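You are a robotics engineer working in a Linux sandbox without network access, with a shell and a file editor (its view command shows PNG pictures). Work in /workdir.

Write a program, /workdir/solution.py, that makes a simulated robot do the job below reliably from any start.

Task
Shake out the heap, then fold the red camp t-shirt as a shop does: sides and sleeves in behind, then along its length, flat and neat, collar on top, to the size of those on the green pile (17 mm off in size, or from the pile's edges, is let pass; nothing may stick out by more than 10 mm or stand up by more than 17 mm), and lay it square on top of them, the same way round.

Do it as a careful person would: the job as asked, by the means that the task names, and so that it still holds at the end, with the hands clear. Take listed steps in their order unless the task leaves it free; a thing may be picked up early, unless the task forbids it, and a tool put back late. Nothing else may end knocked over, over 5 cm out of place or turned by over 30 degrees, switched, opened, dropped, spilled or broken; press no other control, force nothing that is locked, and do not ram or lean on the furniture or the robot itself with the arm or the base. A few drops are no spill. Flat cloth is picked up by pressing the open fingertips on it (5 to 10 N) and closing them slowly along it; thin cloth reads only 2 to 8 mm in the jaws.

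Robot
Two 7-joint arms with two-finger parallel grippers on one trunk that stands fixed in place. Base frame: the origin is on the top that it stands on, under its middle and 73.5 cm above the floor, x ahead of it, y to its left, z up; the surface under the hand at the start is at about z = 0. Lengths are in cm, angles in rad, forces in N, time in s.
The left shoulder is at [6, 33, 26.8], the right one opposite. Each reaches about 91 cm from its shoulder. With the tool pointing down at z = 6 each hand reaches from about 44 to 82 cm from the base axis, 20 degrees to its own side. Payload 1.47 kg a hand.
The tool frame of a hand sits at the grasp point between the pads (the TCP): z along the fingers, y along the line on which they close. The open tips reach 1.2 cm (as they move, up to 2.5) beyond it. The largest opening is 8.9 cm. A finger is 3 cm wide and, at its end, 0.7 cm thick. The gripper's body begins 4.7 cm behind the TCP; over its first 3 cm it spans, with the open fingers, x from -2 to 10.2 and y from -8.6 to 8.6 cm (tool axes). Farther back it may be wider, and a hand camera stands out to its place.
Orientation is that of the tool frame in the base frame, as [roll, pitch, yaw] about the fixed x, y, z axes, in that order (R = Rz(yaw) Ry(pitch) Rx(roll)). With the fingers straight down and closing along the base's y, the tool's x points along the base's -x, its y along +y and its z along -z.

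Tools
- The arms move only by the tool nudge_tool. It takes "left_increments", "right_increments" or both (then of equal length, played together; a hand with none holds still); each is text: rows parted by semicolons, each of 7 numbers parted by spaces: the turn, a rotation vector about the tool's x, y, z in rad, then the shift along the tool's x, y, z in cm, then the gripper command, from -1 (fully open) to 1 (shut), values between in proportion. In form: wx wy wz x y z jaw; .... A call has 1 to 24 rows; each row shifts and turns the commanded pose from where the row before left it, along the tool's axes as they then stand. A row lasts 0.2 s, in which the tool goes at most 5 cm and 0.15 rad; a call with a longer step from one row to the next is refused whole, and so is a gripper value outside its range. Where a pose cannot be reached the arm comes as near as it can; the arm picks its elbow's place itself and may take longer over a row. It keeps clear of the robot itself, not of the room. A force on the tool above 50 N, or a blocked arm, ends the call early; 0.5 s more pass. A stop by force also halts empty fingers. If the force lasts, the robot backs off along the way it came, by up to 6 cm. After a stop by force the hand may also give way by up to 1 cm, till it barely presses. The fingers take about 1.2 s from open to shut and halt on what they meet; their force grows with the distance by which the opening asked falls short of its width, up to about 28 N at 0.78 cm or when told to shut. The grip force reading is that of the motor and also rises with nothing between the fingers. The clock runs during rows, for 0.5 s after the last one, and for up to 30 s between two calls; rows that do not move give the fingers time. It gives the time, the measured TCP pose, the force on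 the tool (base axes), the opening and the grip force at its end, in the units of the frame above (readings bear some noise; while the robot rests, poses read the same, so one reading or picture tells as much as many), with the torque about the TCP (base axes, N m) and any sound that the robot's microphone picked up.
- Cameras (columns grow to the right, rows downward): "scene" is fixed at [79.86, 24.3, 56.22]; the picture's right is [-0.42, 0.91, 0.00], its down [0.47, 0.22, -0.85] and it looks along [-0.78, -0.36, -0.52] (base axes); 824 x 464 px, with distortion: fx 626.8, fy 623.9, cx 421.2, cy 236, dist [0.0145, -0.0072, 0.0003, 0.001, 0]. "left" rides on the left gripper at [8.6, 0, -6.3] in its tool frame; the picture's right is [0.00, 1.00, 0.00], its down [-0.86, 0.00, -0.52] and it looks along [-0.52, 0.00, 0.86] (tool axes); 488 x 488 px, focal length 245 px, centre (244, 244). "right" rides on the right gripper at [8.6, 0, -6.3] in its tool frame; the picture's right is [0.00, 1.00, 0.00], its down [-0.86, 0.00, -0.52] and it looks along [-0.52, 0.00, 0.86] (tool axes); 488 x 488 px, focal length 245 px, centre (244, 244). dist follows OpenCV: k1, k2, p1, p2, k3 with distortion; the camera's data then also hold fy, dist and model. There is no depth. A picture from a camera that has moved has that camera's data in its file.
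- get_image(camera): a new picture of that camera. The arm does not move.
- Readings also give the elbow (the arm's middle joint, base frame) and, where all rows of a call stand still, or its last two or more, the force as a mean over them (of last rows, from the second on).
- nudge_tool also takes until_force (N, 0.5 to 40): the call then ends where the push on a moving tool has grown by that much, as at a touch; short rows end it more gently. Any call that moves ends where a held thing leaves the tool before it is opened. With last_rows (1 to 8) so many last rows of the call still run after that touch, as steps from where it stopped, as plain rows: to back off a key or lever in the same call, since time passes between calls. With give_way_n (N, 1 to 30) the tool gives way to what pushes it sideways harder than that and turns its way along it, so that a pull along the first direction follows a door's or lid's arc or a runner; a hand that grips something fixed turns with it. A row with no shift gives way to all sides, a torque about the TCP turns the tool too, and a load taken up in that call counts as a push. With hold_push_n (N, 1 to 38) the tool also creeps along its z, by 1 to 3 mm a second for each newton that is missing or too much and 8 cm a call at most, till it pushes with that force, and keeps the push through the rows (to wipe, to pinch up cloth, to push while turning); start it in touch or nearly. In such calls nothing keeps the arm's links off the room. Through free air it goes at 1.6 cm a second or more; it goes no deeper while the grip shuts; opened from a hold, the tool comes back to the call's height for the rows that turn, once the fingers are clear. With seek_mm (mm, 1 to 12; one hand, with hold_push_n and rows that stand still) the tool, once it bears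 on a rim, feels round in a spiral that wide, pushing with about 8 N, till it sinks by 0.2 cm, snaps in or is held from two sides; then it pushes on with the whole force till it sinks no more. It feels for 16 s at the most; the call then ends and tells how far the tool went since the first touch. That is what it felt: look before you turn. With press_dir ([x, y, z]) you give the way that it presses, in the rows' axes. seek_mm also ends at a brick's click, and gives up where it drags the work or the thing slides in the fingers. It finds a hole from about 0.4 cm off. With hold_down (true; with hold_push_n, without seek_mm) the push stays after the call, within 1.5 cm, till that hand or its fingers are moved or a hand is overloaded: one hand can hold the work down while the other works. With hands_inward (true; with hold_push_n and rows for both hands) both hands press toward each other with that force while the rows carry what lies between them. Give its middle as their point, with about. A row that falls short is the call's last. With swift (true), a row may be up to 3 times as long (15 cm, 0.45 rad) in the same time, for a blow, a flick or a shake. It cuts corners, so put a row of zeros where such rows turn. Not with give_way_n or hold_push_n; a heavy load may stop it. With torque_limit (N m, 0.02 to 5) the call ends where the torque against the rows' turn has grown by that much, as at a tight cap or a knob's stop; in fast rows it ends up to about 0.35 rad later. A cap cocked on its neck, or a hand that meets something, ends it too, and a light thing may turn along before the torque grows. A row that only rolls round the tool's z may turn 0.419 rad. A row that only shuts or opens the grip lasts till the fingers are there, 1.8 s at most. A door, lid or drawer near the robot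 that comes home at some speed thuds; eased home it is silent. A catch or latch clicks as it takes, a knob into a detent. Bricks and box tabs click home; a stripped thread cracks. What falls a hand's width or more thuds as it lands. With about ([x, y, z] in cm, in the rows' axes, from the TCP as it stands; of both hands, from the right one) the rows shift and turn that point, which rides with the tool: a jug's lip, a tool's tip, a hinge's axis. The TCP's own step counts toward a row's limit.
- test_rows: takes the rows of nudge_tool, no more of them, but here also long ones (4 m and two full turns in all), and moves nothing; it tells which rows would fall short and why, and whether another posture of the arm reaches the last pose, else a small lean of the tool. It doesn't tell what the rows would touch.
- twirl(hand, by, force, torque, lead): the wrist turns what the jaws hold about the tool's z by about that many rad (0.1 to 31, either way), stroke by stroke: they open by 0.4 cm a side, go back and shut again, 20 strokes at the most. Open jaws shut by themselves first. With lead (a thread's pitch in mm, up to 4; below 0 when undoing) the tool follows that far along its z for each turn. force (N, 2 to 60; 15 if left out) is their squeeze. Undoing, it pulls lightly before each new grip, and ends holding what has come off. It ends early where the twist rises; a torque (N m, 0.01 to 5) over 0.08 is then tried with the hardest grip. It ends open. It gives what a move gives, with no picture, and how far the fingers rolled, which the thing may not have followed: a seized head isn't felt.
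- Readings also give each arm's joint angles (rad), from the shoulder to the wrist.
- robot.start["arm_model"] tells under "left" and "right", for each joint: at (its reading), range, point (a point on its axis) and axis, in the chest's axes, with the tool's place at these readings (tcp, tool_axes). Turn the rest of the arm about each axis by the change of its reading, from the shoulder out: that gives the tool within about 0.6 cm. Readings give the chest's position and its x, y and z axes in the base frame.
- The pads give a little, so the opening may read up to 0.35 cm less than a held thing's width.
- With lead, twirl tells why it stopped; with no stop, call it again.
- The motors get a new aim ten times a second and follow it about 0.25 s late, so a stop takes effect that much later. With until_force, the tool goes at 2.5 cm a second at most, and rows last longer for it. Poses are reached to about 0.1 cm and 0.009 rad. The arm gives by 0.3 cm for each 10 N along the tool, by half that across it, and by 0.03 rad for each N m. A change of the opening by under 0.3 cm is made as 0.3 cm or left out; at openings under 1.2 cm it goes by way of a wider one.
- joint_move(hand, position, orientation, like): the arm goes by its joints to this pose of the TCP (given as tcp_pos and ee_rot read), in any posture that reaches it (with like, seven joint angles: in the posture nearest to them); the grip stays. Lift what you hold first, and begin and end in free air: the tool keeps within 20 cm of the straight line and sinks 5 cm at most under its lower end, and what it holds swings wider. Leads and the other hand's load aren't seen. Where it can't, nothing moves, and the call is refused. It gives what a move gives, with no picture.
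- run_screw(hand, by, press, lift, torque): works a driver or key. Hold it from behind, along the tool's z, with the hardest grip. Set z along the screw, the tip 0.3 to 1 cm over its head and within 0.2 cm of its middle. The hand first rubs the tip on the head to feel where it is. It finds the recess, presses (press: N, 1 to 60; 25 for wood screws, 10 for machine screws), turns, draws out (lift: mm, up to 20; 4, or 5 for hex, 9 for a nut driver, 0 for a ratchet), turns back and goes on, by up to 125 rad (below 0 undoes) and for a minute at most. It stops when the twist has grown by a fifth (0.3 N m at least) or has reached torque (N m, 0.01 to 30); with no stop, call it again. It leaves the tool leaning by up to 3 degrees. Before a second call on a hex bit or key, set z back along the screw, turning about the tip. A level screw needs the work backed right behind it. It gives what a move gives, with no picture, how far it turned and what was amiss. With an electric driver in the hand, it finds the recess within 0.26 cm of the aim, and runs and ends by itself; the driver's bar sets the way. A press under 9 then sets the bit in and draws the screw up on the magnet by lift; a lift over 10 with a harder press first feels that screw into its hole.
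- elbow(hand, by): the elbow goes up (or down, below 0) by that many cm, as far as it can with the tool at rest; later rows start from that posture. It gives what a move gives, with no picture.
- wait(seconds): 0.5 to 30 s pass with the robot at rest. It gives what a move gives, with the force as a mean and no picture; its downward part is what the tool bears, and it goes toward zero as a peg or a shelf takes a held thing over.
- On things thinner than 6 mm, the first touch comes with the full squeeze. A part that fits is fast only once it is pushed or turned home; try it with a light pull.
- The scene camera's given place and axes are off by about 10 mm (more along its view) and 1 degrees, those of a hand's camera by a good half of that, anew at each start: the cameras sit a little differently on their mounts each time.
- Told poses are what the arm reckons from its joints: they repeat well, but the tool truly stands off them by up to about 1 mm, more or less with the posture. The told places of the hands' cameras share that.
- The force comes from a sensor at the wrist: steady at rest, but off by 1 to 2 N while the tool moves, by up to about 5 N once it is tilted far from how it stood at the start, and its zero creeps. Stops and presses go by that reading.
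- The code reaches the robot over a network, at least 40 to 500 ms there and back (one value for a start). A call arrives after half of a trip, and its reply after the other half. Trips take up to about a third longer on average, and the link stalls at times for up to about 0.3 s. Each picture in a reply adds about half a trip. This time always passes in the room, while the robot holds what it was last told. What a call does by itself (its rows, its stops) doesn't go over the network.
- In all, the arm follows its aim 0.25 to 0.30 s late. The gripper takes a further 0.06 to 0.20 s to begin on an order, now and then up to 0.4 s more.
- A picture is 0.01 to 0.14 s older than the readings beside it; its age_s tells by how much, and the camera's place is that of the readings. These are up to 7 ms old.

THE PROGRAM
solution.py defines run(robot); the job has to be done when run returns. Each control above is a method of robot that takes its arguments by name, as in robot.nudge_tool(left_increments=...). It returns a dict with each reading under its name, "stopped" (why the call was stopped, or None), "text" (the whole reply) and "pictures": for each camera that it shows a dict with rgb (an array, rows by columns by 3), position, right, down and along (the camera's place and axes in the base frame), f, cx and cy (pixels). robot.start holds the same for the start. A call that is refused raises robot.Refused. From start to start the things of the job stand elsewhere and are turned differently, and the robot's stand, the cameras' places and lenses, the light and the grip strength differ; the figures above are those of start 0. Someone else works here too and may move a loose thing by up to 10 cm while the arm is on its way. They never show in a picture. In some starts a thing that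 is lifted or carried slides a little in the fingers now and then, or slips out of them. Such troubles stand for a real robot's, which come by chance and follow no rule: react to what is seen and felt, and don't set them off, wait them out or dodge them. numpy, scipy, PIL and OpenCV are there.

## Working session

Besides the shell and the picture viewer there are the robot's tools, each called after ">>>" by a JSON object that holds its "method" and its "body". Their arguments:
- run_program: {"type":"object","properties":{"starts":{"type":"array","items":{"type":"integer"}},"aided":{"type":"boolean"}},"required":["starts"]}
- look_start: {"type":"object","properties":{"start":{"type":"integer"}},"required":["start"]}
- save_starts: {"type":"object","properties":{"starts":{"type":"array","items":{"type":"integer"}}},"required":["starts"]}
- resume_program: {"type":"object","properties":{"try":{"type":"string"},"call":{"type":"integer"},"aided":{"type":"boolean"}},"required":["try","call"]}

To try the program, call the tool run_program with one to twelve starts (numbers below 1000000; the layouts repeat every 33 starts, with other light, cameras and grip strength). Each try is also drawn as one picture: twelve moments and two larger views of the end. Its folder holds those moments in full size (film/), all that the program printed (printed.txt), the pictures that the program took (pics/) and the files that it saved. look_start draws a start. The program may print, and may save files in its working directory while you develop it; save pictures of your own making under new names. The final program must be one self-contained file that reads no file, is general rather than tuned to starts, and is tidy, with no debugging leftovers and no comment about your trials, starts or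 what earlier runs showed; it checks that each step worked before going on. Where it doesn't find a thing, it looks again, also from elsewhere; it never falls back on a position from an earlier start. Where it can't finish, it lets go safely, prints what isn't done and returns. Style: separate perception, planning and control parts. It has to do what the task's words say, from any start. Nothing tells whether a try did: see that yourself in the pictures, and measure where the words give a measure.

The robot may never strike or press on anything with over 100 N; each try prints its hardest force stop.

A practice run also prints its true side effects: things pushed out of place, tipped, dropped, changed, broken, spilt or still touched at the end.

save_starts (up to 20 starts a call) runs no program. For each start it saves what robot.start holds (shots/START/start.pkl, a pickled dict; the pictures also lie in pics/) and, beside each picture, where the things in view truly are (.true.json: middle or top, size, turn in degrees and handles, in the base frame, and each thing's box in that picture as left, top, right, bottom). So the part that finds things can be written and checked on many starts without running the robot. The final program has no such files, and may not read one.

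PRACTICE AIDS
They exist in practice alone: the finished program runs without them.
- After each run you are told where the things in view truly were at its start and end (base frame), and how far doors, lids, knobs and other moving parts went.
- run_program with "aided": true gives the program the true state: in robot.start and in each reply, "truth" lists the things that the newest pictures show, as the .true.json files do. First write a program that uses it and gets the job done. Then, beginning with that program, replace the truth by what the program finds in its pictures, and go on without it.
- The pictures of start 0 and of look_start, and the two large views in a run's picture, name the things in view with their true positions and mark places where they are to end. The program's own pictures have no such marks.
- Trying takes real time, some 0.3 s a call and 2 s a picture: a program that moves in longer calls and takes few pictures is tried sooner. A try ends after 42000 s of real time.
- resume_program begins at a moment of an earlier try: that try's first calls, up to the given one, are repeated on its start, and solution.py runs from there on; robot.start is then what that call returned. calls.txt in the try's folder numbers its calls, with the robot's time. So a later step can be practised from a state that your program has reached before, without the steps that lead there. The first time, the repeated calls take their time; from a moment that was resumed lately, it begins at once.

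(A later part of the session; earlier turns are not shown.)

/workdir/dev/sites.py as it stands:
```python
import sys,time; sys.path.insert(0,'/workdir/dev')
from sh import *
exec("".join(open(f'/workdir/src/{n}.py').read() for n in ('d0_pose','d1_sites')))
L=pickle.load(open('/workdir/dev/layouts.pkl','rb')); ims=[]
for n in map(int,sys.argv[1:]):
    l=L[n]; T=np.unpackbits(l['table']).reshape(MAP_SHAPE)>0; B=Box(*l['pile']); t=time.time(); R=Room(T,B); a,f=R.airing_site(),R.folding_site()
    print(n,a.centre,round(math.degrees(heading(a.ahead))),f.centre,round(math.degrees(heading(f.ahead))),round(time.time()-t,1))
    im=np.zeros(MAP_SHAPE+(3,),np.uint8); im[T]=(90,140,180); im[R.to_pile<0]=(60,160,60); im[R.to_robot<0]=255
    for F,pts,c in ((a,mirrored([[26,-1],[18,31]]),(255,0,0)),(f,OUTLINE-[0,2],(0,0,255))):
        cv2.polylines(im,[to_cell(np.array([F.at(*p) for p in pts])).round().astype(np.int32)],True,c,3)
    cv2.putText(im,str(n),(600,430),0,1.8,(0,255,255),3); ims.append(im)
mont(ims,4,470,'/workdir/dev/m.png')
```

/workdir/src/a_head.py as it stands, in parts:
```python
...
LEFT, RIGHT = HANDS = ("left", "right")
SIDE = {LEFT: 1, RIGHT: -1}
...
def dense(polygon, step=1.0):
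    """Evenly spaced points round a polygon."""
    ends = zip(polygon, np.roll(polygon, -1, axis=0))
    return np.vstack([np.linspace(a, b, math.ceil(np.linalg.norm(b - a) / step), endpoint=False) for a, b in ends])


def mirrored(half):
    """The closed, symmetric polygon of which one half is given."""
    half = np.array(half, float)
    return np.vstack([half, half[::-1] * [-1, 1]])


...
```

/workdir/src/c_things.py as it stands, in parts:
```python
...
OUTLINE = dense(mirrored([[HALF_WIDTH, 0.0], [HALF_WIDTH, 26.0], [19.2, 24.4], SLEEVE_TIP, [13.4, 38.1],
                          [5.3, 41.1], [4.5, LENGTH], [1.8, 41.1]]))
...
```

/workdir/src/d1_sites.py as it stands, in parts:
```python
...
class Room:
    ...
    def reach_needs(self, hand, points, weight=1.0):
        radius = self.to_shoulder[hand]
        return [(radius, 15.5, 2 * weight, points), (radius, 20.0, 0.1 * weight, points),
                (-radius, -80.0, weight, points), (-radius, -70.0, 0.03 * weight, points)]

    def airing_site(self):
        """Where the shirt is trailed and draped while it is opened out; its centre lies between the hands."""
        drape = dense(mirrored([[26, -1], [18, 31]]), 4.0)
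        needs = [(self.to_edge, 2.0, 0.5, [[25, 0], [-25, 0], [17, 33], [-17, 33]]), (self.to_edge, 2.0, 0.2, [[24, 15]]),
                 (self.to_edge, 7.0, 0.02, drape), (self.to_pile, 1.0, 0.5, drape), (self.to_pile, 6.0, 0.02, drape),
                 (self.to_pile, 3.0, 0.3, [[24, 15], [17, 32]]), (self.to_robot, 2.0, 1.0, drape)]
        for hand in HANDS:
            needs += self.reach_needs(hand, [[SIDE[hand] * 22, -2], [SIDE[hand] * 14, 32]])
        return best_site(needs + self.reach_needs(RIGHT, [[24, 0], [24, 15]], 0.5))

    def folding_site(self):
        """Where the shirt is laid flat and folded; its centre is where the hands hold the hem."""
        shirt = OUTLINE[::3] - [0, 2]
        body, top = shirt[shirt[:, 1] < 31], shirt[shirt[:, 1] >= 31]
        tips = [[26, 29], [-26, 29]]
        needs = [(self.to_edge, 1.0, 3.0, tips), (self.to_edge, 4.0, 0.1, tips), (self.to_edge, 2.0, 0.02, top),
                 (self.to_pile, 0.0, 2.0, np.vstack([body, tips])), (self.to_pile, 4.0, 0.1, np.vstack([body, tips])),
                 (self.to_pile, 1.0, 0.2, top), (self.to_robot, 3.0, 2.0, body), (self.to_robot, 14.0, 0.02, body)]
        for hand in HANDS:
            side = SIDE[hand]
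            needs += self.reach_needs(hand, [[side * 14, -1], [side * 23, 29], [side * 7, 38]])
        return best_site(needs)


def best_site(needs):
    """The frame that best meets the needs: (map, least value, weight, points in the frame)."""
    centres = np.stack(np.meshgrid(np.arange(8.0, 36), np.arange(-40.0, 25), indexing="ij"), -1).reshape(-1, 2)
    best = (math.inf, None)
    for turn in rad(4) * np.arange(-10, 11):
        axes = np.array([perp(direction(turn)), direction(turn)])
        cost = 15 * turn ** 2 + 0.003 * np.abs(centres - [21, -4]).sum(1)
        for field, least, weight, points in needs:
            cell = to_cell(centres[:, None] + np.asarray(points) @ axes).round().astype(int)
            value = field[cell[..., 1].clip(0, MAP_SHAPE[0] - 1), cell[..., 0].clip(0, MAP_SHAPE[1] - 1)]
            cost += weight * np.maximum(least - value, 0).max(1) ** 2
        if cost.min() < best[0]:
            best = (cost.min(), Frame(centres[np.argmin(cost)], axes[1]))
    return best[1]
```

```bash
cd /workdir && cat dev/e5.py dev/g1.py; cat runs/008_start8/log.txt | cut -c1-260 | head -80
```

```text
def shake(A,hands,amp=12,n=2):
    up={h:A.measured(h,A.aim[h]) for h in hands}; dn={h:replace(p,pos=p.pos-[0,0,amp]) for h,p in up.items()}
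    A.move([dn,{"rows":1},up,{"rows":1}]*n,step=14.5,swift=True,tag="shake")
def far_tip(pic,a):
    Q=cells(red_mask(pic)); Q=Q[Q[:,1]>a[1]]
    tip=Q[np.argmax(np.linalg.norm(Q-a,axis=1))]
    d=unit(tip-Q[np.linalg.norm(Q-tip,axis=1)<4].mean(0))
    return tip,d
def grip_yaw(h,xy,d): return near_angle(heading(d),mid_yaw(h,xy),math.pi)
def lift_two(A,width,H,x=48,yc=-10):
    cur={h:A.measured(h,A.aim[h]) for h in HANDS}
    line=heading(cur["left"].pos[:2]-cur["right"].pos[:2]); sep=np.linalg.norm(cur["left"].pos-cur["right"].pos)
    sg={"left":1,"right":-1}
    yaw={h:near_angle(math.pi/2,cur[h].yaw+math.pi/2-line,math.pi) for h in HANDS}
    for h in HANDS:
        m=mid_yaw(h,(x,yc+sg[h]*width/2))
        if abs(yaw[h]-m)>rad(160): yaw[h]=near_angle(yaw[h],m,math.pi)
    A.move([{h:replace(cur[h],pos=cur[h].pos+[0,0,8]) for h in HANDS},{h:P(h,[x,yc+sg[h]*width/2,H],yaw[h],0) for h in HANDS}],tag="lift2")
    return yaw
def stretch(A,extra,force=4):
    cur={h:A.measured(h,A.aim[h]) for h in HANDS}; d=unit(cur["left"].pos-cur["right"].pos)
    A.move([{"left":replace(cur["left"],pos=cur["left"].pos+d*extra/2),"right":replace(cur["right"],pos=cur["right"].pos-d*extra/2)}],step=0.5,until_force=force,tag="stretch")
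    return np.linalg.norm(A.aim["left"].pos-A.aim["right"].pos)
def lay_two(A,hang,x0,x1,yaw):
    cur={h:A.measured(h,A.aim[h]) for h in HANDS}; s=np.sign(x1-x0)
    at=lambda x,z,gap=0:{h:P(h,[x,cur[h].pos[1],z],yaw[h],gap) for h in HANDS}
    A.move([at(x0,hang+3),at(x1-s*6,6),at(x1,3.6)],tag="lay2",step=4)
    A.move([{**at(x1,3.6,3),"rows":3},at(x1+s,10,4)],tag="release")
def observe(A,xy,h="right"):
    o=other(h)
    A.move([{h:view_pose(h,xy),o:P(o,[32,SHOULDER[o][1]*1.05,35],A.aim[o].yaw if abs(A.aim[o].yaw-mid_yaw(o,[32,SHOULDER[o][1]]))<2.6 else mid_yaw(o,[32,SHOULDER[o][1]]),4)}],tag="observe")
    return A.look(h)
def run(robot):
    robot=Spy(robot); A=Arms(robot); R,L="right","left"
    c=np.array(robot.truth["centre"]); rng=np.random.default_rng(int(c[0]*100)+1)
    p=c[:2]+rng.uniform(-3,3,2); y=mid_yaw(R,p)+0.6
    A.move([{L:P(L,[32,33,40],rad(120),4),R:P(R,[*p,20],y,4)}],tag="top")
    A.move([{R:P(R,[*p,6.5],y,4)},{R:P(R,[*p,6.5],y,0),"rows":2}],tag="top")
    a=np.array([40,-42.])
    for rnd in range(2):
        cur=A.measured(R,A.aim[R]); y=near_angle(math.pi/2,cur.yaw,math.pi) if rnd else rad(-90)
        if abs(y-mid_yaw(R,a))>2.6: y=near_angle(y,mid_yaw(R,a),math.pi)
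        hang=[40,54][rnd]
        A.move([{R:replace(cur,pos=cur.pos+[0,0,12])},{R:P(R,[40,3,hang+5],y,0)}],tag="lift")
        shake(A,[R],n=1)
        A.move([{R:P(R,[40,6,hang],y,0)},{R:P(R,[40,-34,12],y,0)},{R:P(R,[*a,4],y,0)}],tag="lay")
        if rnd==0:
            A.move([{R:P(R,[*a,4],y,4),"rows":3},{R:P(R,[*a,12],y,4)},{R:view_pose(R,[40,-22])}],tag="release")
            tip,d=far_tip(A.look(R),a); q=tip-1.8*d
            pinch(A,{R:(q,grip_yaw(R,q,d))})
        else:
            A.move([{L:view_pose(L,[40,-5],height=45)}],tag="view")
            tip,d=far_tip(A.look(L),a); q=tip-1.8*d
            pinch(A,{L:(q,grip_yaw(L,q,d))})
    sep=np.linalg.norm(A.aim[L].pos-A.aim[R].pos)
    yaw=lift_two(A,sep-1,42)
    w=stretch(A,14); robot.log("width",w); robot.tag="hung"; A.look("scene")
    shake(A,HANDS,amp=8,n=1)
    lay_two(A,34,56,22,yaw)
    for rnd in range(2):
        pic=observe(A,[40,-10]); T=np.array(robot.truth["own_corners"])
        m=red_mask(pic); Q=cells(m); cnt=cv2.findContours(m.astype(np.uint8),cv2.RETR_EXTERNAL,cv2.CHAIN_APPROX_NONE)[0][0][:,0,::-1]*RES+[X0,Y0]
        ex=[np.linalg.norm(cnt-t[:2],axis=1).min()<2.0 for t in T]; robot.log("exposed",ex)
        if ex[0] and ex[1] and np.linalg.norm(T[0]-T[1])>16: pair,W,hang=(0,1),24,46
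        elif ex[2] and ex[3]: pair,W,hang=(2,3),42,36
        else: break
        pts=sorted([T[k,:2] for k in pair],key=lambda t:t[1]+0.3*t[0]); tg={}
        for h,t in zip((R,L),pts):
            q=t+1.8*unit(Q[np.linalg.norm(Q-t,axis=1)<5].mean(0)-t); tg[h]=(q,grip_yaw(h,q,pts[1]-pts[0]))
        robot.log("pair",pair,tg)
        A.move([{h:P(h,[*q,25],y,4) for h,(q,y) in tg.items()}],tag="over")
        pinch(A,tg)
        sep=np.linalg.norm(A.aim[L].pos-A.aim[R].pos)
        yaw=lift_two(A,max(min(sep,W+4),W),hang+6)
        w=stretch(A,12); robot.log("width",w); robot.tag="hung"; A.look("scene")
        shake(A,HANDS,amp=8,n=1)
        lay_two(A,hang,62,17 if pair==(0,1) else 24,yaw)
    observe(A,[40,-10])
def run(robot):
    robot=Spy(robot); G=Rig(robot); A=G.A; R,L=RIGHT,LEFT
    G.survey(); yc=-6.; m=G.shirt((38,-8)); T=np.array(robot.truth["own_corners"])[:2,:2]; T=T[np.argsort(T[:,1])]
    u=unit(T[1]-T[0]); n=perp(u); g={}
    for h,t in zip((R,L),T):
        p=edge_at(m,t+n*2,u*SIDE[h])-u*SIDE[h]*1.9; e=edge_at(m,p,-n); g[h]=(e,n,easy_grip_yaw(h,e,n))
    G.pinch(g); now=A.poses(HANDS); w=max(27.4,np.linalg.norm(now[L].tip-now[R].tip))
    at=lambda x,z:{h:pose_at(h,(x,yc+SIDE[h]*w/2),z,near_angle(math.pi/2,now[h].yaw,math.pi),0) for h in HANDS}
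    A.move([{h:p.shifted((-3,0),8) for h,p in now.items()},at(42,45)])
    A.move([at(42,38),{"rows":1},at(42,45),{"rows":1}],step=14,swift=True)
    A.move([at(58,43),at(54,38),at(18,3),at(15,0.8)],step=3.6)
    G.release({h:np.array([-1.,0]) for h in HANDS},2.5)
    mid=(34,yc); m=G.shirt(mid); B=measure_flat(m,np.array([1.,0])); v,u=B.up,perp(B.up); g={}; goal={}
    for h in HANDS:
        o=u*SIDE[h]; t=extreme(m,o+0.3*v); e=edge_at(m,t-v*1.8,o,0.8); g[h]=(e,-o,easy_grip_yaw(h,e,o)); goal[h]=B.at(SIDE[h]*22.4,-10.9)
        robot.log("sleeve",B.local(t),B.local(e))
    G.pinch(g,inset=1.5); now=A.poses(HANDS)
    A.move([{h:pose_at(h,(p.tip[:2]*2+goal[h])/3,2.0,p.yaw,0) for h,p in now.items()},{h:pose_at(h,goal[h],0.8,p.yaw,0) for h,p in now.items()}],step=1.2)
    G.release({h:u*SIDE[h] for h in HANDS},3)
    m=G.shirt(mid); B=measure_flat(m,v); v,u=B.up,perp(B.up)
    for h in (R,L):
        o=u*SIDE[h]; line=B.at(SIDE[h]*9.2,0)
        hem=edge_at(m,B.at(SIDE[h]*13,-30),-v); e=edge_at(m,hem+v*3,o)
        G.pinch({h:(e,-o,easy_grip_yaw(h,e,o))}); G.turn_over([h],line,-o,1.4,0.9,tilt=30,steps=6,sweep=2)
        t=extreme(m,o+0.3*v); e=edge_at(m,t-v*2.4,o,0.6); n=unit(-o+0.4*v)
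        G.pinch({h:(e,n,easy_grip_yaw(h,e,n))}); G.turn_over([h],line,-o,1.8,0.9,spin={h:-2*near_angle(heading(n)-heading(-o),0,2*math.pi)})
        m=G.shirt(mid)
    g={}
    for h in HANDS:
        o=u*SIDE[h]; p=edge_at(m,B.at(0,-38),o)-o*2.0; e=edge_at(m,p,-v); n=unit(v-o*0.45); g[h]=(e,n,side_yaw(h,e,n,o))
    G.pinch(g,inset=2,gap=3.5,hover=1.0)
    G.turn_over(HANDS,B.at(0,-22.2),v,3.0,1.5,k=0.65,tilt=20,steps=14,spin={h:SIDE[h]*rad(24) for h in HANDS})
    G.look((44,yc),42)
[1] top t=3.7 real=3 | l [31.99, 32.98, 39.99] F[0.4, 0.0, 0.3] g4.0 e52 | r [44.06, -6.84, 20.04] F[0.1, -0.4, -0.2] g4.0 e56 
[2] top t=11.5 real=116 | l [31.99, 32.98, 39.98] F[0.2, 0.2, 0.0] g4.0 e52 | r [44.11, -6.89, 6.5] F[0.3, 0.1, 0.0] g0.52 e54 
[3] lift t=14.1 real=170 | l [31.99, 32.98, 39.98] F[0.3, 0.1, 0.1] g4.0 e52 | r [39.86, 2.89, 45.06] F[-0.2, 0.0, -0.7] g0.52 e55 
[4] shake t=16.0 real=199 | l [31.99, 32.99, 39.98] F[0.1, 0.2, 0.0] g4.0 e52 | r [39.86, 2.92, 45.1] F[0.2, -0.1, -0.7] g0.52 e55 
[5] lay t=20.0 real=264 | l [31.99, 32.98, 39.96] F[0.1, 0.1, 0.2] g4.0 e52 | r [39.95, -42.2, 4.12] F[-0.6, 0.7, 2.3] g0.52 e55 
[6] release t=24.0 real=301 | l [32.0, 32.98, 39.97] F[0.1, 0.1, 0.0] g4.0 e52 | r [34.01, -23.62, 47.2] F[0.1, -0.3, -0.6] g4.04 e52 
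[7] look right release {'own_corners': [[39.0, -10.3, 0.2], [33.4, -17.4, 2.4], [41.5, -31.5, 3.2], [44.4, -18.4, 1.0]], 'neck': [46.1, -37.2, 3.2], 'lies_open': 0.33, 'top_z': 6.8}
[8] approach t=27.7 real=308 | l [31.99, 32.98, 39.97] F[0.0, 0.1, 0.0] g4.0 e52 | r [39.53, -12.06, 2.95] F[0.3, 0.0, -0.1] g4.04 e55 
[9] pinch t=32.7 real=371 | l [31.99, 32.98, 39.97] F[0.1, 0.2, -0.1] g4.0 e52 | r [39.64, -11.93, 2.72] F[-1.0, -0.2, 6.0] g0.4 e55 
[10] lift t=36.1 real=413 | l [32.0, 32.98, 39.97] F[0.0, 0.1, 0.0] g4.0 e52 | r [39.73, 2.88, 58.69] F[0.4, 0.3, -0.8] g0.36 e56 
[11] shake t=38.0 real=431 | l [32.0, 32.98, 39.97] F[0.0, 0.0, -0.1] g4.0 e52 | r [39.74, 2.83, 58.82] F[-0.3, -0.4, -0.8] g0.36 e56 
[12] lay t=42.5 real=478 | l [32.0, 32.98, 39.97] F[0.2, 0.3, 0.1] g4.0 e52 | r [40.19, -42.04, 3.88] F[-0.3, 0.5, 0.7] g0.36 e56 
[13] view t=44.9 real=510 | l [35.77, -0.41, 36.3] F[0.3, 0.5, 0.0] g4.0 e56 | r [40.22, -41.99, 3.89] F[-0.3, 0.3, 0.6] g0.36 e56 
[14] look left view {'own_corners': [[40.3, -40.9, 2.4], [41.2, -20.7, 3.7], [32.4, -3.5, 0.1], [47.2, -15.4, 1.2]], 'neck': [37.2, -4.8, 1.7], 'lies_open': 0.36, 'top_z': 5.2}
[15] approach t=47.9 real=549 | l [34.61, -4.73, 2.94] F[-0.2, -0.1, 0.4] g4.0 e52 | r [40.22, -42.0, 3.89] F[-0.3, 0.3, 0.6] g0.36 e56 
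[16] pinch t=57.3 real=700 | l [34.8, -4.79, 2.86] F[0.5, -0.3, 5.5] g0.68 e52 | r [40.22, -42.0, 3.89] F[-0.3, 0.2, 0.5] g0.36 e56 
[17] lift2 t=60.9 real=748 | l [47.83, 8.14, 41.7] F[0.0, -0.1, -0.3] g0.36 e56 | r [48.03, -28.4, 41.94] F[0.2, 0.1, -0.4] g0.36 e56 
[18] stretch t=64.5 real=793 | l [47.84, 13.89, 41.64] F[0.0, -3.2, -0.2] g0.36 e56 | r [48.09, -34.27, 41.92] F[-0.1, 3.3, -0.7] g0.36 e56 STOP stopped in row 14 (right hand): the force on the tool changed by as much as was asked; the commanded pose now lies 
width 48.16146281001025
[19] look scene hung {'own_corners': [[48.1, -33.2, 40.5], [50.7, -15.1, 24.6], [47.8, 15.6, 39.2], [48.6, -22.8, 12.2]], 'neck': [48.5, 1.3, 20.8], 'lies_open': 0.15, 'top_z': 41.3}
[20] shake t=66.4 real=818 | l [47.87, 13.92, 41.67] F[0.0, -3.3, -0.6] g0.36 e56 | r [48.05, -34.26, 41.91] F[0.2, 3.2, -0.4] g0.36 e56 
[21] lay2 t=70.4 real=868 | l [22.08, 13.87, 3.64] F[0.2, -3.0, -0.1] g0.36 e56 | r [21.88, -34.29, 3.76] F[0.2, 3.2, 0.8] g0.36 e53 
[22] release t=73.0 real=886 | l [20.87, 14.01, 9.91] F[-0.1, 0.1, -0.3] g3.96 e53 | r [21.03, -34.23, 9.94] F[0.3, 0.0, -0.2] g3.96 e43 
[23] observe t=75.8 real=888 | l [32.04, 34.66, 35.13] F[0.1, 0.2, -0.3] g3.96 e52 | r [34.72, -13.31, 47.36] F[0.0, 0.0, -0.5] g3.96 e54 
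[24] look right observe {'own_corners': [[20.4, -36.5, 1.0], [36.3, -13.9, 1.4], [19.8, 15.3, 0.8], [47.1, -23.5, 0.8]], 'neck': [40.6, 1.2, 0.2], 'lies_open': 0.66, 'top_z': 2.0}
exposed [np.False_, np.False_, np.True_, np.True_]
pair (2, 3) {'right': (array([ 45.60500548, -22.49750742]), -4.099245476239711), 'left': (array([20.62470808, 13.70004482]), 2.183939830939875)}
[25] over t=79.5 real=892 | l [20.61, 13.69, 24.9] F[-0.1, 0.2, -0.6] g3.96 e47 | r [45.67, -22.54, 25.0] F[0.2, -0.1, 0.0] g3.96 e56 
[26] approach t=82.0 real=896 | l [20.71, 13.64, 3.06] F[-0.2, 0.2, 0.1] g3.96 e56 | r [45.64, -22.52, 2.99] F[0.1, 0.0, 0.0] g3.96 e54 
[27] pinch t=87.4 real=949 | l [20.88, 13.43, 2.76] F[-1.1, 0.2, 7.7] g0.36 e56 | r [45.82, -22.49, 2.72] F[-0.1, -0.6, 4.4] g0.4 e54 
[28] lift2 t=91.2 real=985 | l [48.01, 11.87, 41.74] F[0.0, -0.3, -0.7] g0.36 e56 | r [48.05, -31.96, 41.76] F[-0.1, 0.0, -0.4] g0.4 e56 
[29] stretch t=93.5 real=1003 | l [48.01, 14.5, 41.79] F[0.1, -3.2, -0.4] g0.36 e56 | r [48.1, -34.58, 41.8] F[-0.1, 3.4, -0.2] g0.4 e56 STOP stopped in row 8 (right hand): the force on the tool changed by as much as was asked; the commanded pose now lies on t
width 49.08008353701123
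[30] look scene hung {'own_corners': [[47.7, -25.4, 9.0], [48.5, 2.7, 9.8], [48.0, 16.4, 40.2], [48.2, -36.2, 39.8]], 'neck': [50.0, -9.7, 33.9], 'lies_open': 0.13, 'top_z': 41.2}
[31] shake t=95.4 real=1018 | l [47.96, 14.55, 41.74] F[-0.4, -3.4, -0.5] g0.36 e56 | r [48.05, -34.61, 41.75] F[0.1, 3.6, -0.5] g0.4 e57 
[32] lay2 t=99.8 real=1052 | l [24.16, 14.63, 3.7] F[0.1, -3.9, -0.2] g0.36 e56 | r [24.02, -34.71, 3.64] F[0.1, 3.8, -0.2] g0.4 e54 
[33] release t=102.7 real=1070 | l [23.35, 14.65, 6.72] F[-0.1, 0.2, 0.0] g3.44 e55 | r [23.76, -34.69, 4.38] F[-0.3, 0.0, -0.4] g3.48 e53  right hand out of reach, approached as far as the arm can: row 4 (row 4: the arm would meet the robot's body; short by 2
[34] observe t=107.2 real=1074 | l [31.91, 34.76, 34.9] F[-0.1, -0.2, 0.0] g3.96 e52 | r [34.98, -13.51, 47.29] F[0.1, -0.1, -0.2] g4.0 e54 
[35] look right observe {'own_corners': [[49.9, -26.5, 0.3], [52.9, 4.2, 1.2], [23.0, 17.5, 0.7], [20.3, -28.7, 1.2]], 'neck': [31.3, -5.5, 0.7], 'lies_open': 0.71, 'top_z': 2.4}
exposed [np.True_, np.True_, np.True_, np.True_]
pair (0, 1) {'right': (array([ 49.04153387, -24.91790143]), -1.668206918607766), 'left': (array([51.63156793,  2.92286254]), 1.4733857349820272)}
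[36] over t=111.0 real=1077 | l [51.74, 2.99, 25.16] F[0.1, -0.1, 0.0] g3.96 e54 | r [48.94, -24.83, 25.07] F[0.1, -0.1, 0.0] g4.0 e57 
[37] approach t=114.0 real=1087 | l [51.57, 2.81, 2.97] F[-0.4, -0.1, 0.1] g3.96 e49 | r [49.03, -25.03, 2.96] F[0.0, 0.0, 0.0] g4.0 e54 
[38] pinch t=123.1 real=1166 | l [51.76, 2.72, 2.78] F[-1.5, -0.1, 6.6] g0.68 e49 | r [49.12, -24.96, 2.71] F[-1.5, 0.6, 5.9] g0.72 e54 
[39] lift2 t=126.2 real=1190 | l [47.92, 3.78, 51.59] F[0.2, -0.3, -1.5] g0.36 e55 | r [48.04, -23.73, 51.6] F[0.2, 0.3, -0.9] g0.32 e56 
[40] stretch t=128.1 real=1205 | l [47.8, 5.49, 51.75] F[-0.1, -2.9, -0.4] g0.36 e55 | r [48.08, -25.44, 51.72] F[0.1, 2.7, -0.5] g0.32 e56 STOP stopped in row 6 (left hand): the force on the tool changed by as much as was asked; the commanded pose now lies on
width 30.931281900367466
[41] look scene hung {'own_corners': [[48.2, -26.6, 49.3], [48.1, 7.1, 50.1], [50.1, 6.9, 16.7], [50.4, -26.4, 15.7]], 'neck': [49.2, -8.2, 9.3], 'lies_open': 0.11, 'top_z': 51.1}
[42] shake t=130.1 real=1221 | l [47.83, 5.52, 51.71] F[-0.3, -3.1, -0.2] g0.36 e55 | r [48.11, -25.44, 51.74] F[-0.2, 2.9, -0.4] g0.32 e56 
[43] lay2 t=135.6 real=1270 | l [16.95, 5.47, 3.87] F[-0.1, -5.0, -0.1] g0.36 e56 | r [16.95, -25.61, 3.68] F[0.6, 5.0, 0.2] g0.32 e52 
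[44] release t=138.0 real=1287 | l [15.85, 5.79, 9.84] F[-0.5, 0.0, 0.0] g4.0 e55 | r [16.02, -25.57, 10.0] F[0.0, -0.1, -0.4] g4.0 e41 
[45] observe t=141.9 real=1289 | l [32.02, 34.54, 35.06] F[-0.4, 0.0, 0.0] g3.96 e51 | r [34.99, -13.39, 47.16] F[-0.3, -0.4, -0.4] g4.0 e54 
[46] look right observe {'own_corners': [[16.1, -26.8, 1.1], [17.3, 3.8, 2.2], [45.1, 8.1, 0.3], [45.5, -26.2, 0.1]], 'neck': [54.8, -8.8, 0.3], 'lies_open': 0.79, 'top_z': 3.3}
```

```bash
cd /workdir && cat runs/022_start8/log.txt | cut -c1-260 | head -80; cat dev/show.py; cat start0/pics/000_scene.true.json 2>/dev/null | head -50; ls start0 start0/pics shots | head -60
```

```text
[1] look t=253.5 real=4 | l [43.0,38.0,41.9] F[-0.8,-0.6,-0.6] g3.88 e53 | r [29.9,-40.0,32.6] F[0.1,0.1,0.0] g4.0 e40 
[2] look left look [[[14.3, -11.9, 0.4], [15.8, -2.3, 0.8], [21.0, -7.1, 1.2], [21.0, -2.2, 2.5]], [11.9, -6.3, 0.2], 0.29, 3.7]
[3] shirt/look t=257.6 real=7 | l [30.0,39.9,32.5] F[-0.6,-0.5,-0.1] g3.88 e48 | r [19.2,-4.9,34.0] F[0.2,-0.4,-0.2] g4.0 e52 
[4] look right shirt/look [[[14.3, -11.9, 0.4], [15.8, -2.3, 0.8], [21.0, -7.1, 1.2], [21.0, -2.2, 2.5]], [11.9, -6.3, 0.2], 0.29, 3.7]
packet Box(centre=array([23.04145751, -5.84552427]), up=array([-0.99586762, -0.0908167 ]), width=np.float64(19.722202234596292), length=np.float64(21.1032909992323))
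edge [-9.40241826  6.5516455 ]
edge [9.89835861 6.5516455 ]
[5] pinch t=261.8 real=15 | l [15.8,3.0,4.2] F[-0.1,0.0,-0.3] g4.48 e57 | r [17.8,-16.2,4.2] F[0.0,-0.3,-0.4] g4.28 e43 
[6] pinch t=264.6 real=52 | l [16.0,0.6,3.4] F[-0.5,1.0,3.7] g0.52 e56 | r [17.5,-13.9,3.4] F[0.1,-1.8,3.6] g0.56 e46 
[7] look right  [[[14.1, -11.6, 0.4], [15.8, -2.9, 0.8], [21.0, -7.1, 1.3], [20.9, -2.3, 2.6]], [11.9, -6.3, 0.2], 0.26, 3.7]
[8] look left  [[[14.1, -11.6, 0.4], [15.8, -2.9, 0.8], [21.0, -7.1, 1.3], [20.9, -2.3, 2.6]], [11.9, -6.3, 0.2], 0.26, 3.7]
w 13.334855983301715 hang 17.065836913606933
[9]  t=268.6 real=111 | l [29.9,1.9,29.3] F[-0.3,0.0,-0.6] g0.52 e55 | r [31.3,-13.1,29.3] F[0.1,-0.1,-0.7] g0.52 e41 
[10] look scene  [[[28.2, -11.2, 23.8], [29.4, -0.9, 23.9], [32.5, -6.6, 21.2], [34.2, -2.0, 22.8]], [25.6, -5.5, 23.4], 0.16, 28.9]
[11] look right  [[[28.2, -11.2, 23.8], [29.4, -0.9, 23.9], [32.4, -6.7, 21.2], [34.2, -2.0, 22.8]], [25.6, -5.5, 23.4], 0.16, 28.9]
[12]  t=275.3 real=178 | l [63.5,44.8,25.3] F[-0.5,0.3,-0.4] g0.48 e46 | r [59.0,29.8,25.1] F[-0.2,0.1,-0.5] g0.52 e41 
[13]  t=278.7 real=216 | l [48.0,49.3,8.7] F[0.7,0.3,2.5] g0.52 e51 | r [43.9,34.7,8.7] F[-0.2,-0.6,1.7] g0.52 e36 
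[14] look left  [[[42.6, 37.7, 5.3], [47.7, 45.9, 5.9], [51.2, 39.6, 6.7], [52.9, 43.7, 7.1]], [42.5, 44.3, 5.2], 0.26, 9.2]
[15]  t=281.6 real=247 | l [49.3,54.1,13.5] F[-0.4,0.0,-0.4] g2.0 e50 | r [42.5,29.9,13.5] F[-0.1,-0.1,-0.5] g1.96 e44 
[16] look t=286.0 real=249 | l [44.9,40.5,33.9] F[-0.4,0.0,-0.4] g4.0 e54 | r [30.0,-39.9,32.6] F[0.0,-0.3,-0.1] g4.0 e44 
[17] look left look [[[42.7, 37.9, 5.5], [47.6, 46.4, 5.9], [51.1, 39.5, 6.6], [52.9, 43.7, 7.0]], [41.9, 44.1, 5.2], 0.29, 8.9]
[18] look scene  [[[42.7, 37.9, 5.5], [47.6, 46.4, 5.9], [51.1, 39.5, 6.6], [52.9, 43.7, 7.0]], [41.9, 44.1, 5.2], 0.29, 8.9]
import sys,os; sys.path.insert(0,'/workdir/dev')
from vis import *; from mont import mont
def looks(d):
    rec=pickle.load(open(d+'/rec.pkl','rb'))[1:]
    fs=[f for f in sorted(glob.glob(d+'/pics/*.png')) if not os.path.basename(f).startswith('000_')]
    fs=fs[len(fs)-len(rec):] if len(fs)>len(rec) else fs
    for f,r in zip(fs,rec):
        t=[t for t in (r['truth'] or []) if 'red' in t['name']]
        yield f,r,(t[0] if t else None)
def tile(f,t,box=(5,70,-50,25),res=0.19,z=0.6,label=''):
    o=ortho(load(f),*box,res=res,z=z)
    if t:
        for k,c in enumerate(t['own_corners']+[t['neck']]):
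            cv2.putText(o,'HhSsN'[k],(int((c[1]-box[2])/res)-4,int((c[0]-box[0])/res)+4),0,0.45,(255,255,0),1)
    cv2.putText(o,label,(5,15),0,0.5,(255,255,255),2)
    return o[:,:,::-1]
if __name__=='__main__':
    ims=[]
    for d in sys.argv[2:]:
        for f,r,t in looks(d):
            if r['cam']!='scene': ims.append(tile(f,t,label=d[-7:]+' '+str(r['n'])))
    mont(ims,int(sys.argv[1]),1900//int(sys.argv[1]),'/workdir/dev/m.png')
shots:
0
1
10
11
12
13
14
15
16
17
18
19
2
20
21
22
23
24
25
26
27
28
29
3
30
31
32
33
34
37
4
5
6
7
8
9

start0:
pics

start0/pics:
000_left.json
000_left.png
000_right.json
000_right.png
000_scene.json
000_scene.png
```

```bash
cd /workdir && python3 - <<'E'
import re
p='src/d1_sites.py'; s=open(p).read()
old=s[s.index('    def airing_site(self):'):s.index('def best_site(needs):')]
new='''    def airing_site(self):
        """Where the shirt is trailed and draped while it is opened out; its centre lies between the hands."""
        drape = np.vstack([dense(mirrored([[26, -1], [18, 31]]), 4.0), [[0, 15]]])
        needs = [(self.to_edge, 2.0, 0.5, [[25, 0], [-25, 0], [17, 33], [-17, 33]]), (self.to_edge, 2.0, 0.2, [[24, 15]]),
                 (self.to_edge, 7.0, 0.02, drape), (self.to_pile, 1.0, 0.5, drape), (self.to_pile, 6.0, 0.02, drape),
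                 (self.to_pile, 3.0, 0.3, [[24, 15], [17, 32]]), (self.to_robot, 2.0, 1.0, drape)]
        for hand in HANDS:
            needs += self.reach_needs(hand, [[SIDE[hand] * 22, -2], [SIDE[hand] * 14, 32]])
        return best_site(needs + self.reach_needs(RIGHT, [[24, 0], [24, 15]], 0.5))

    def folding_site(self):
        """Where the shirt is laid flat and folded; its centre is where the hands hold the hem."""
        shirt = OUTLINE[::3] - [0, 2]
        body, top = np.vstack([shirt[shirt[:, 1] < 31], [[0, 14], [0, 26]]]), shirt[shirt[:, 1] >= 31]
        tips = [[26, 29], [-26, 29]]
        needs = [(self.to_edge, 1.0, 3.0, tips), (self.to_edge, 4.0, 0.1, tips), (self.to_edge, 2.0, 0.04, top),
                 (self.to_pile, 0.0, 2.0, np.vstack([body, tips])), (self.to_pile, 4.0, 0.1, np.vstack([body, tips])),
                 (self.to_pile, 1.0, 0.2, top), (self.to_robot, 3.0, 2.0, body), (self.to_robot, 14.0, 0.02, body)]
        for hand in HANDS:
            grips = np.array([[14, -1], [5, 0], [-5, 1], [-15, 1], [23, 29], [-6, 29], [7, 38]]) * [SIDE[hand], 1]
            needs += self.reach_needs(hand, grips)
        return best_site(needs)


'''
open(p,'w').write(s.replace(old,new))
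E
sed -i 's/B=Box(\*l\[.pile.\])/B=Box(l["pile"][0],-l["pile"][1],*l["pile"][2:])/' dev/sites.py; python3 dev/sites.py 0 2 3 4 12 14 15 18 20 21 25 29 30 31 32 1
```

```text
0 [ 23. -23.] 0 [18. -1.] 0 0.5
2 [ 15. -22.] 16 [14.  0.] 0 0.5
3 [ 24. -23.] 0 [ 24. -11.] 0 0.5
4 [14. -4.] 28 [9. 1.] 16 0.5
12 [ 15. -32.] 0 [ 21. -24.] 4 0.5
14 [ 24. -23.] 0 [ 26. -11.] 0 0.5
15 [ 27. -31.] 4 [ 25. -21.] 8 0.5
18 [ 14. -33.] 0 [11. -2.] -12 0.5
20 [ 18. -28.] 0 [15. -1.] -8 0.5
21 [ 17. -28.] 0 [14. -1.] -16 0.5
25 [ 15. -30.] 0 [14. -4.] -12 0.5
29 [27. -4.] 0 [21. -2.] 0 0.4
30 [ 17. -28.] 0 [16. -2.] -12 0.4
31 [ 16. -15.] 24 [ 9. -1.] -4 0.5
32 [ 20. -27.] 0 [18. -3.] -20 0.5
1 [27. -4.] 0 [21. -2.] 0 0.5
```

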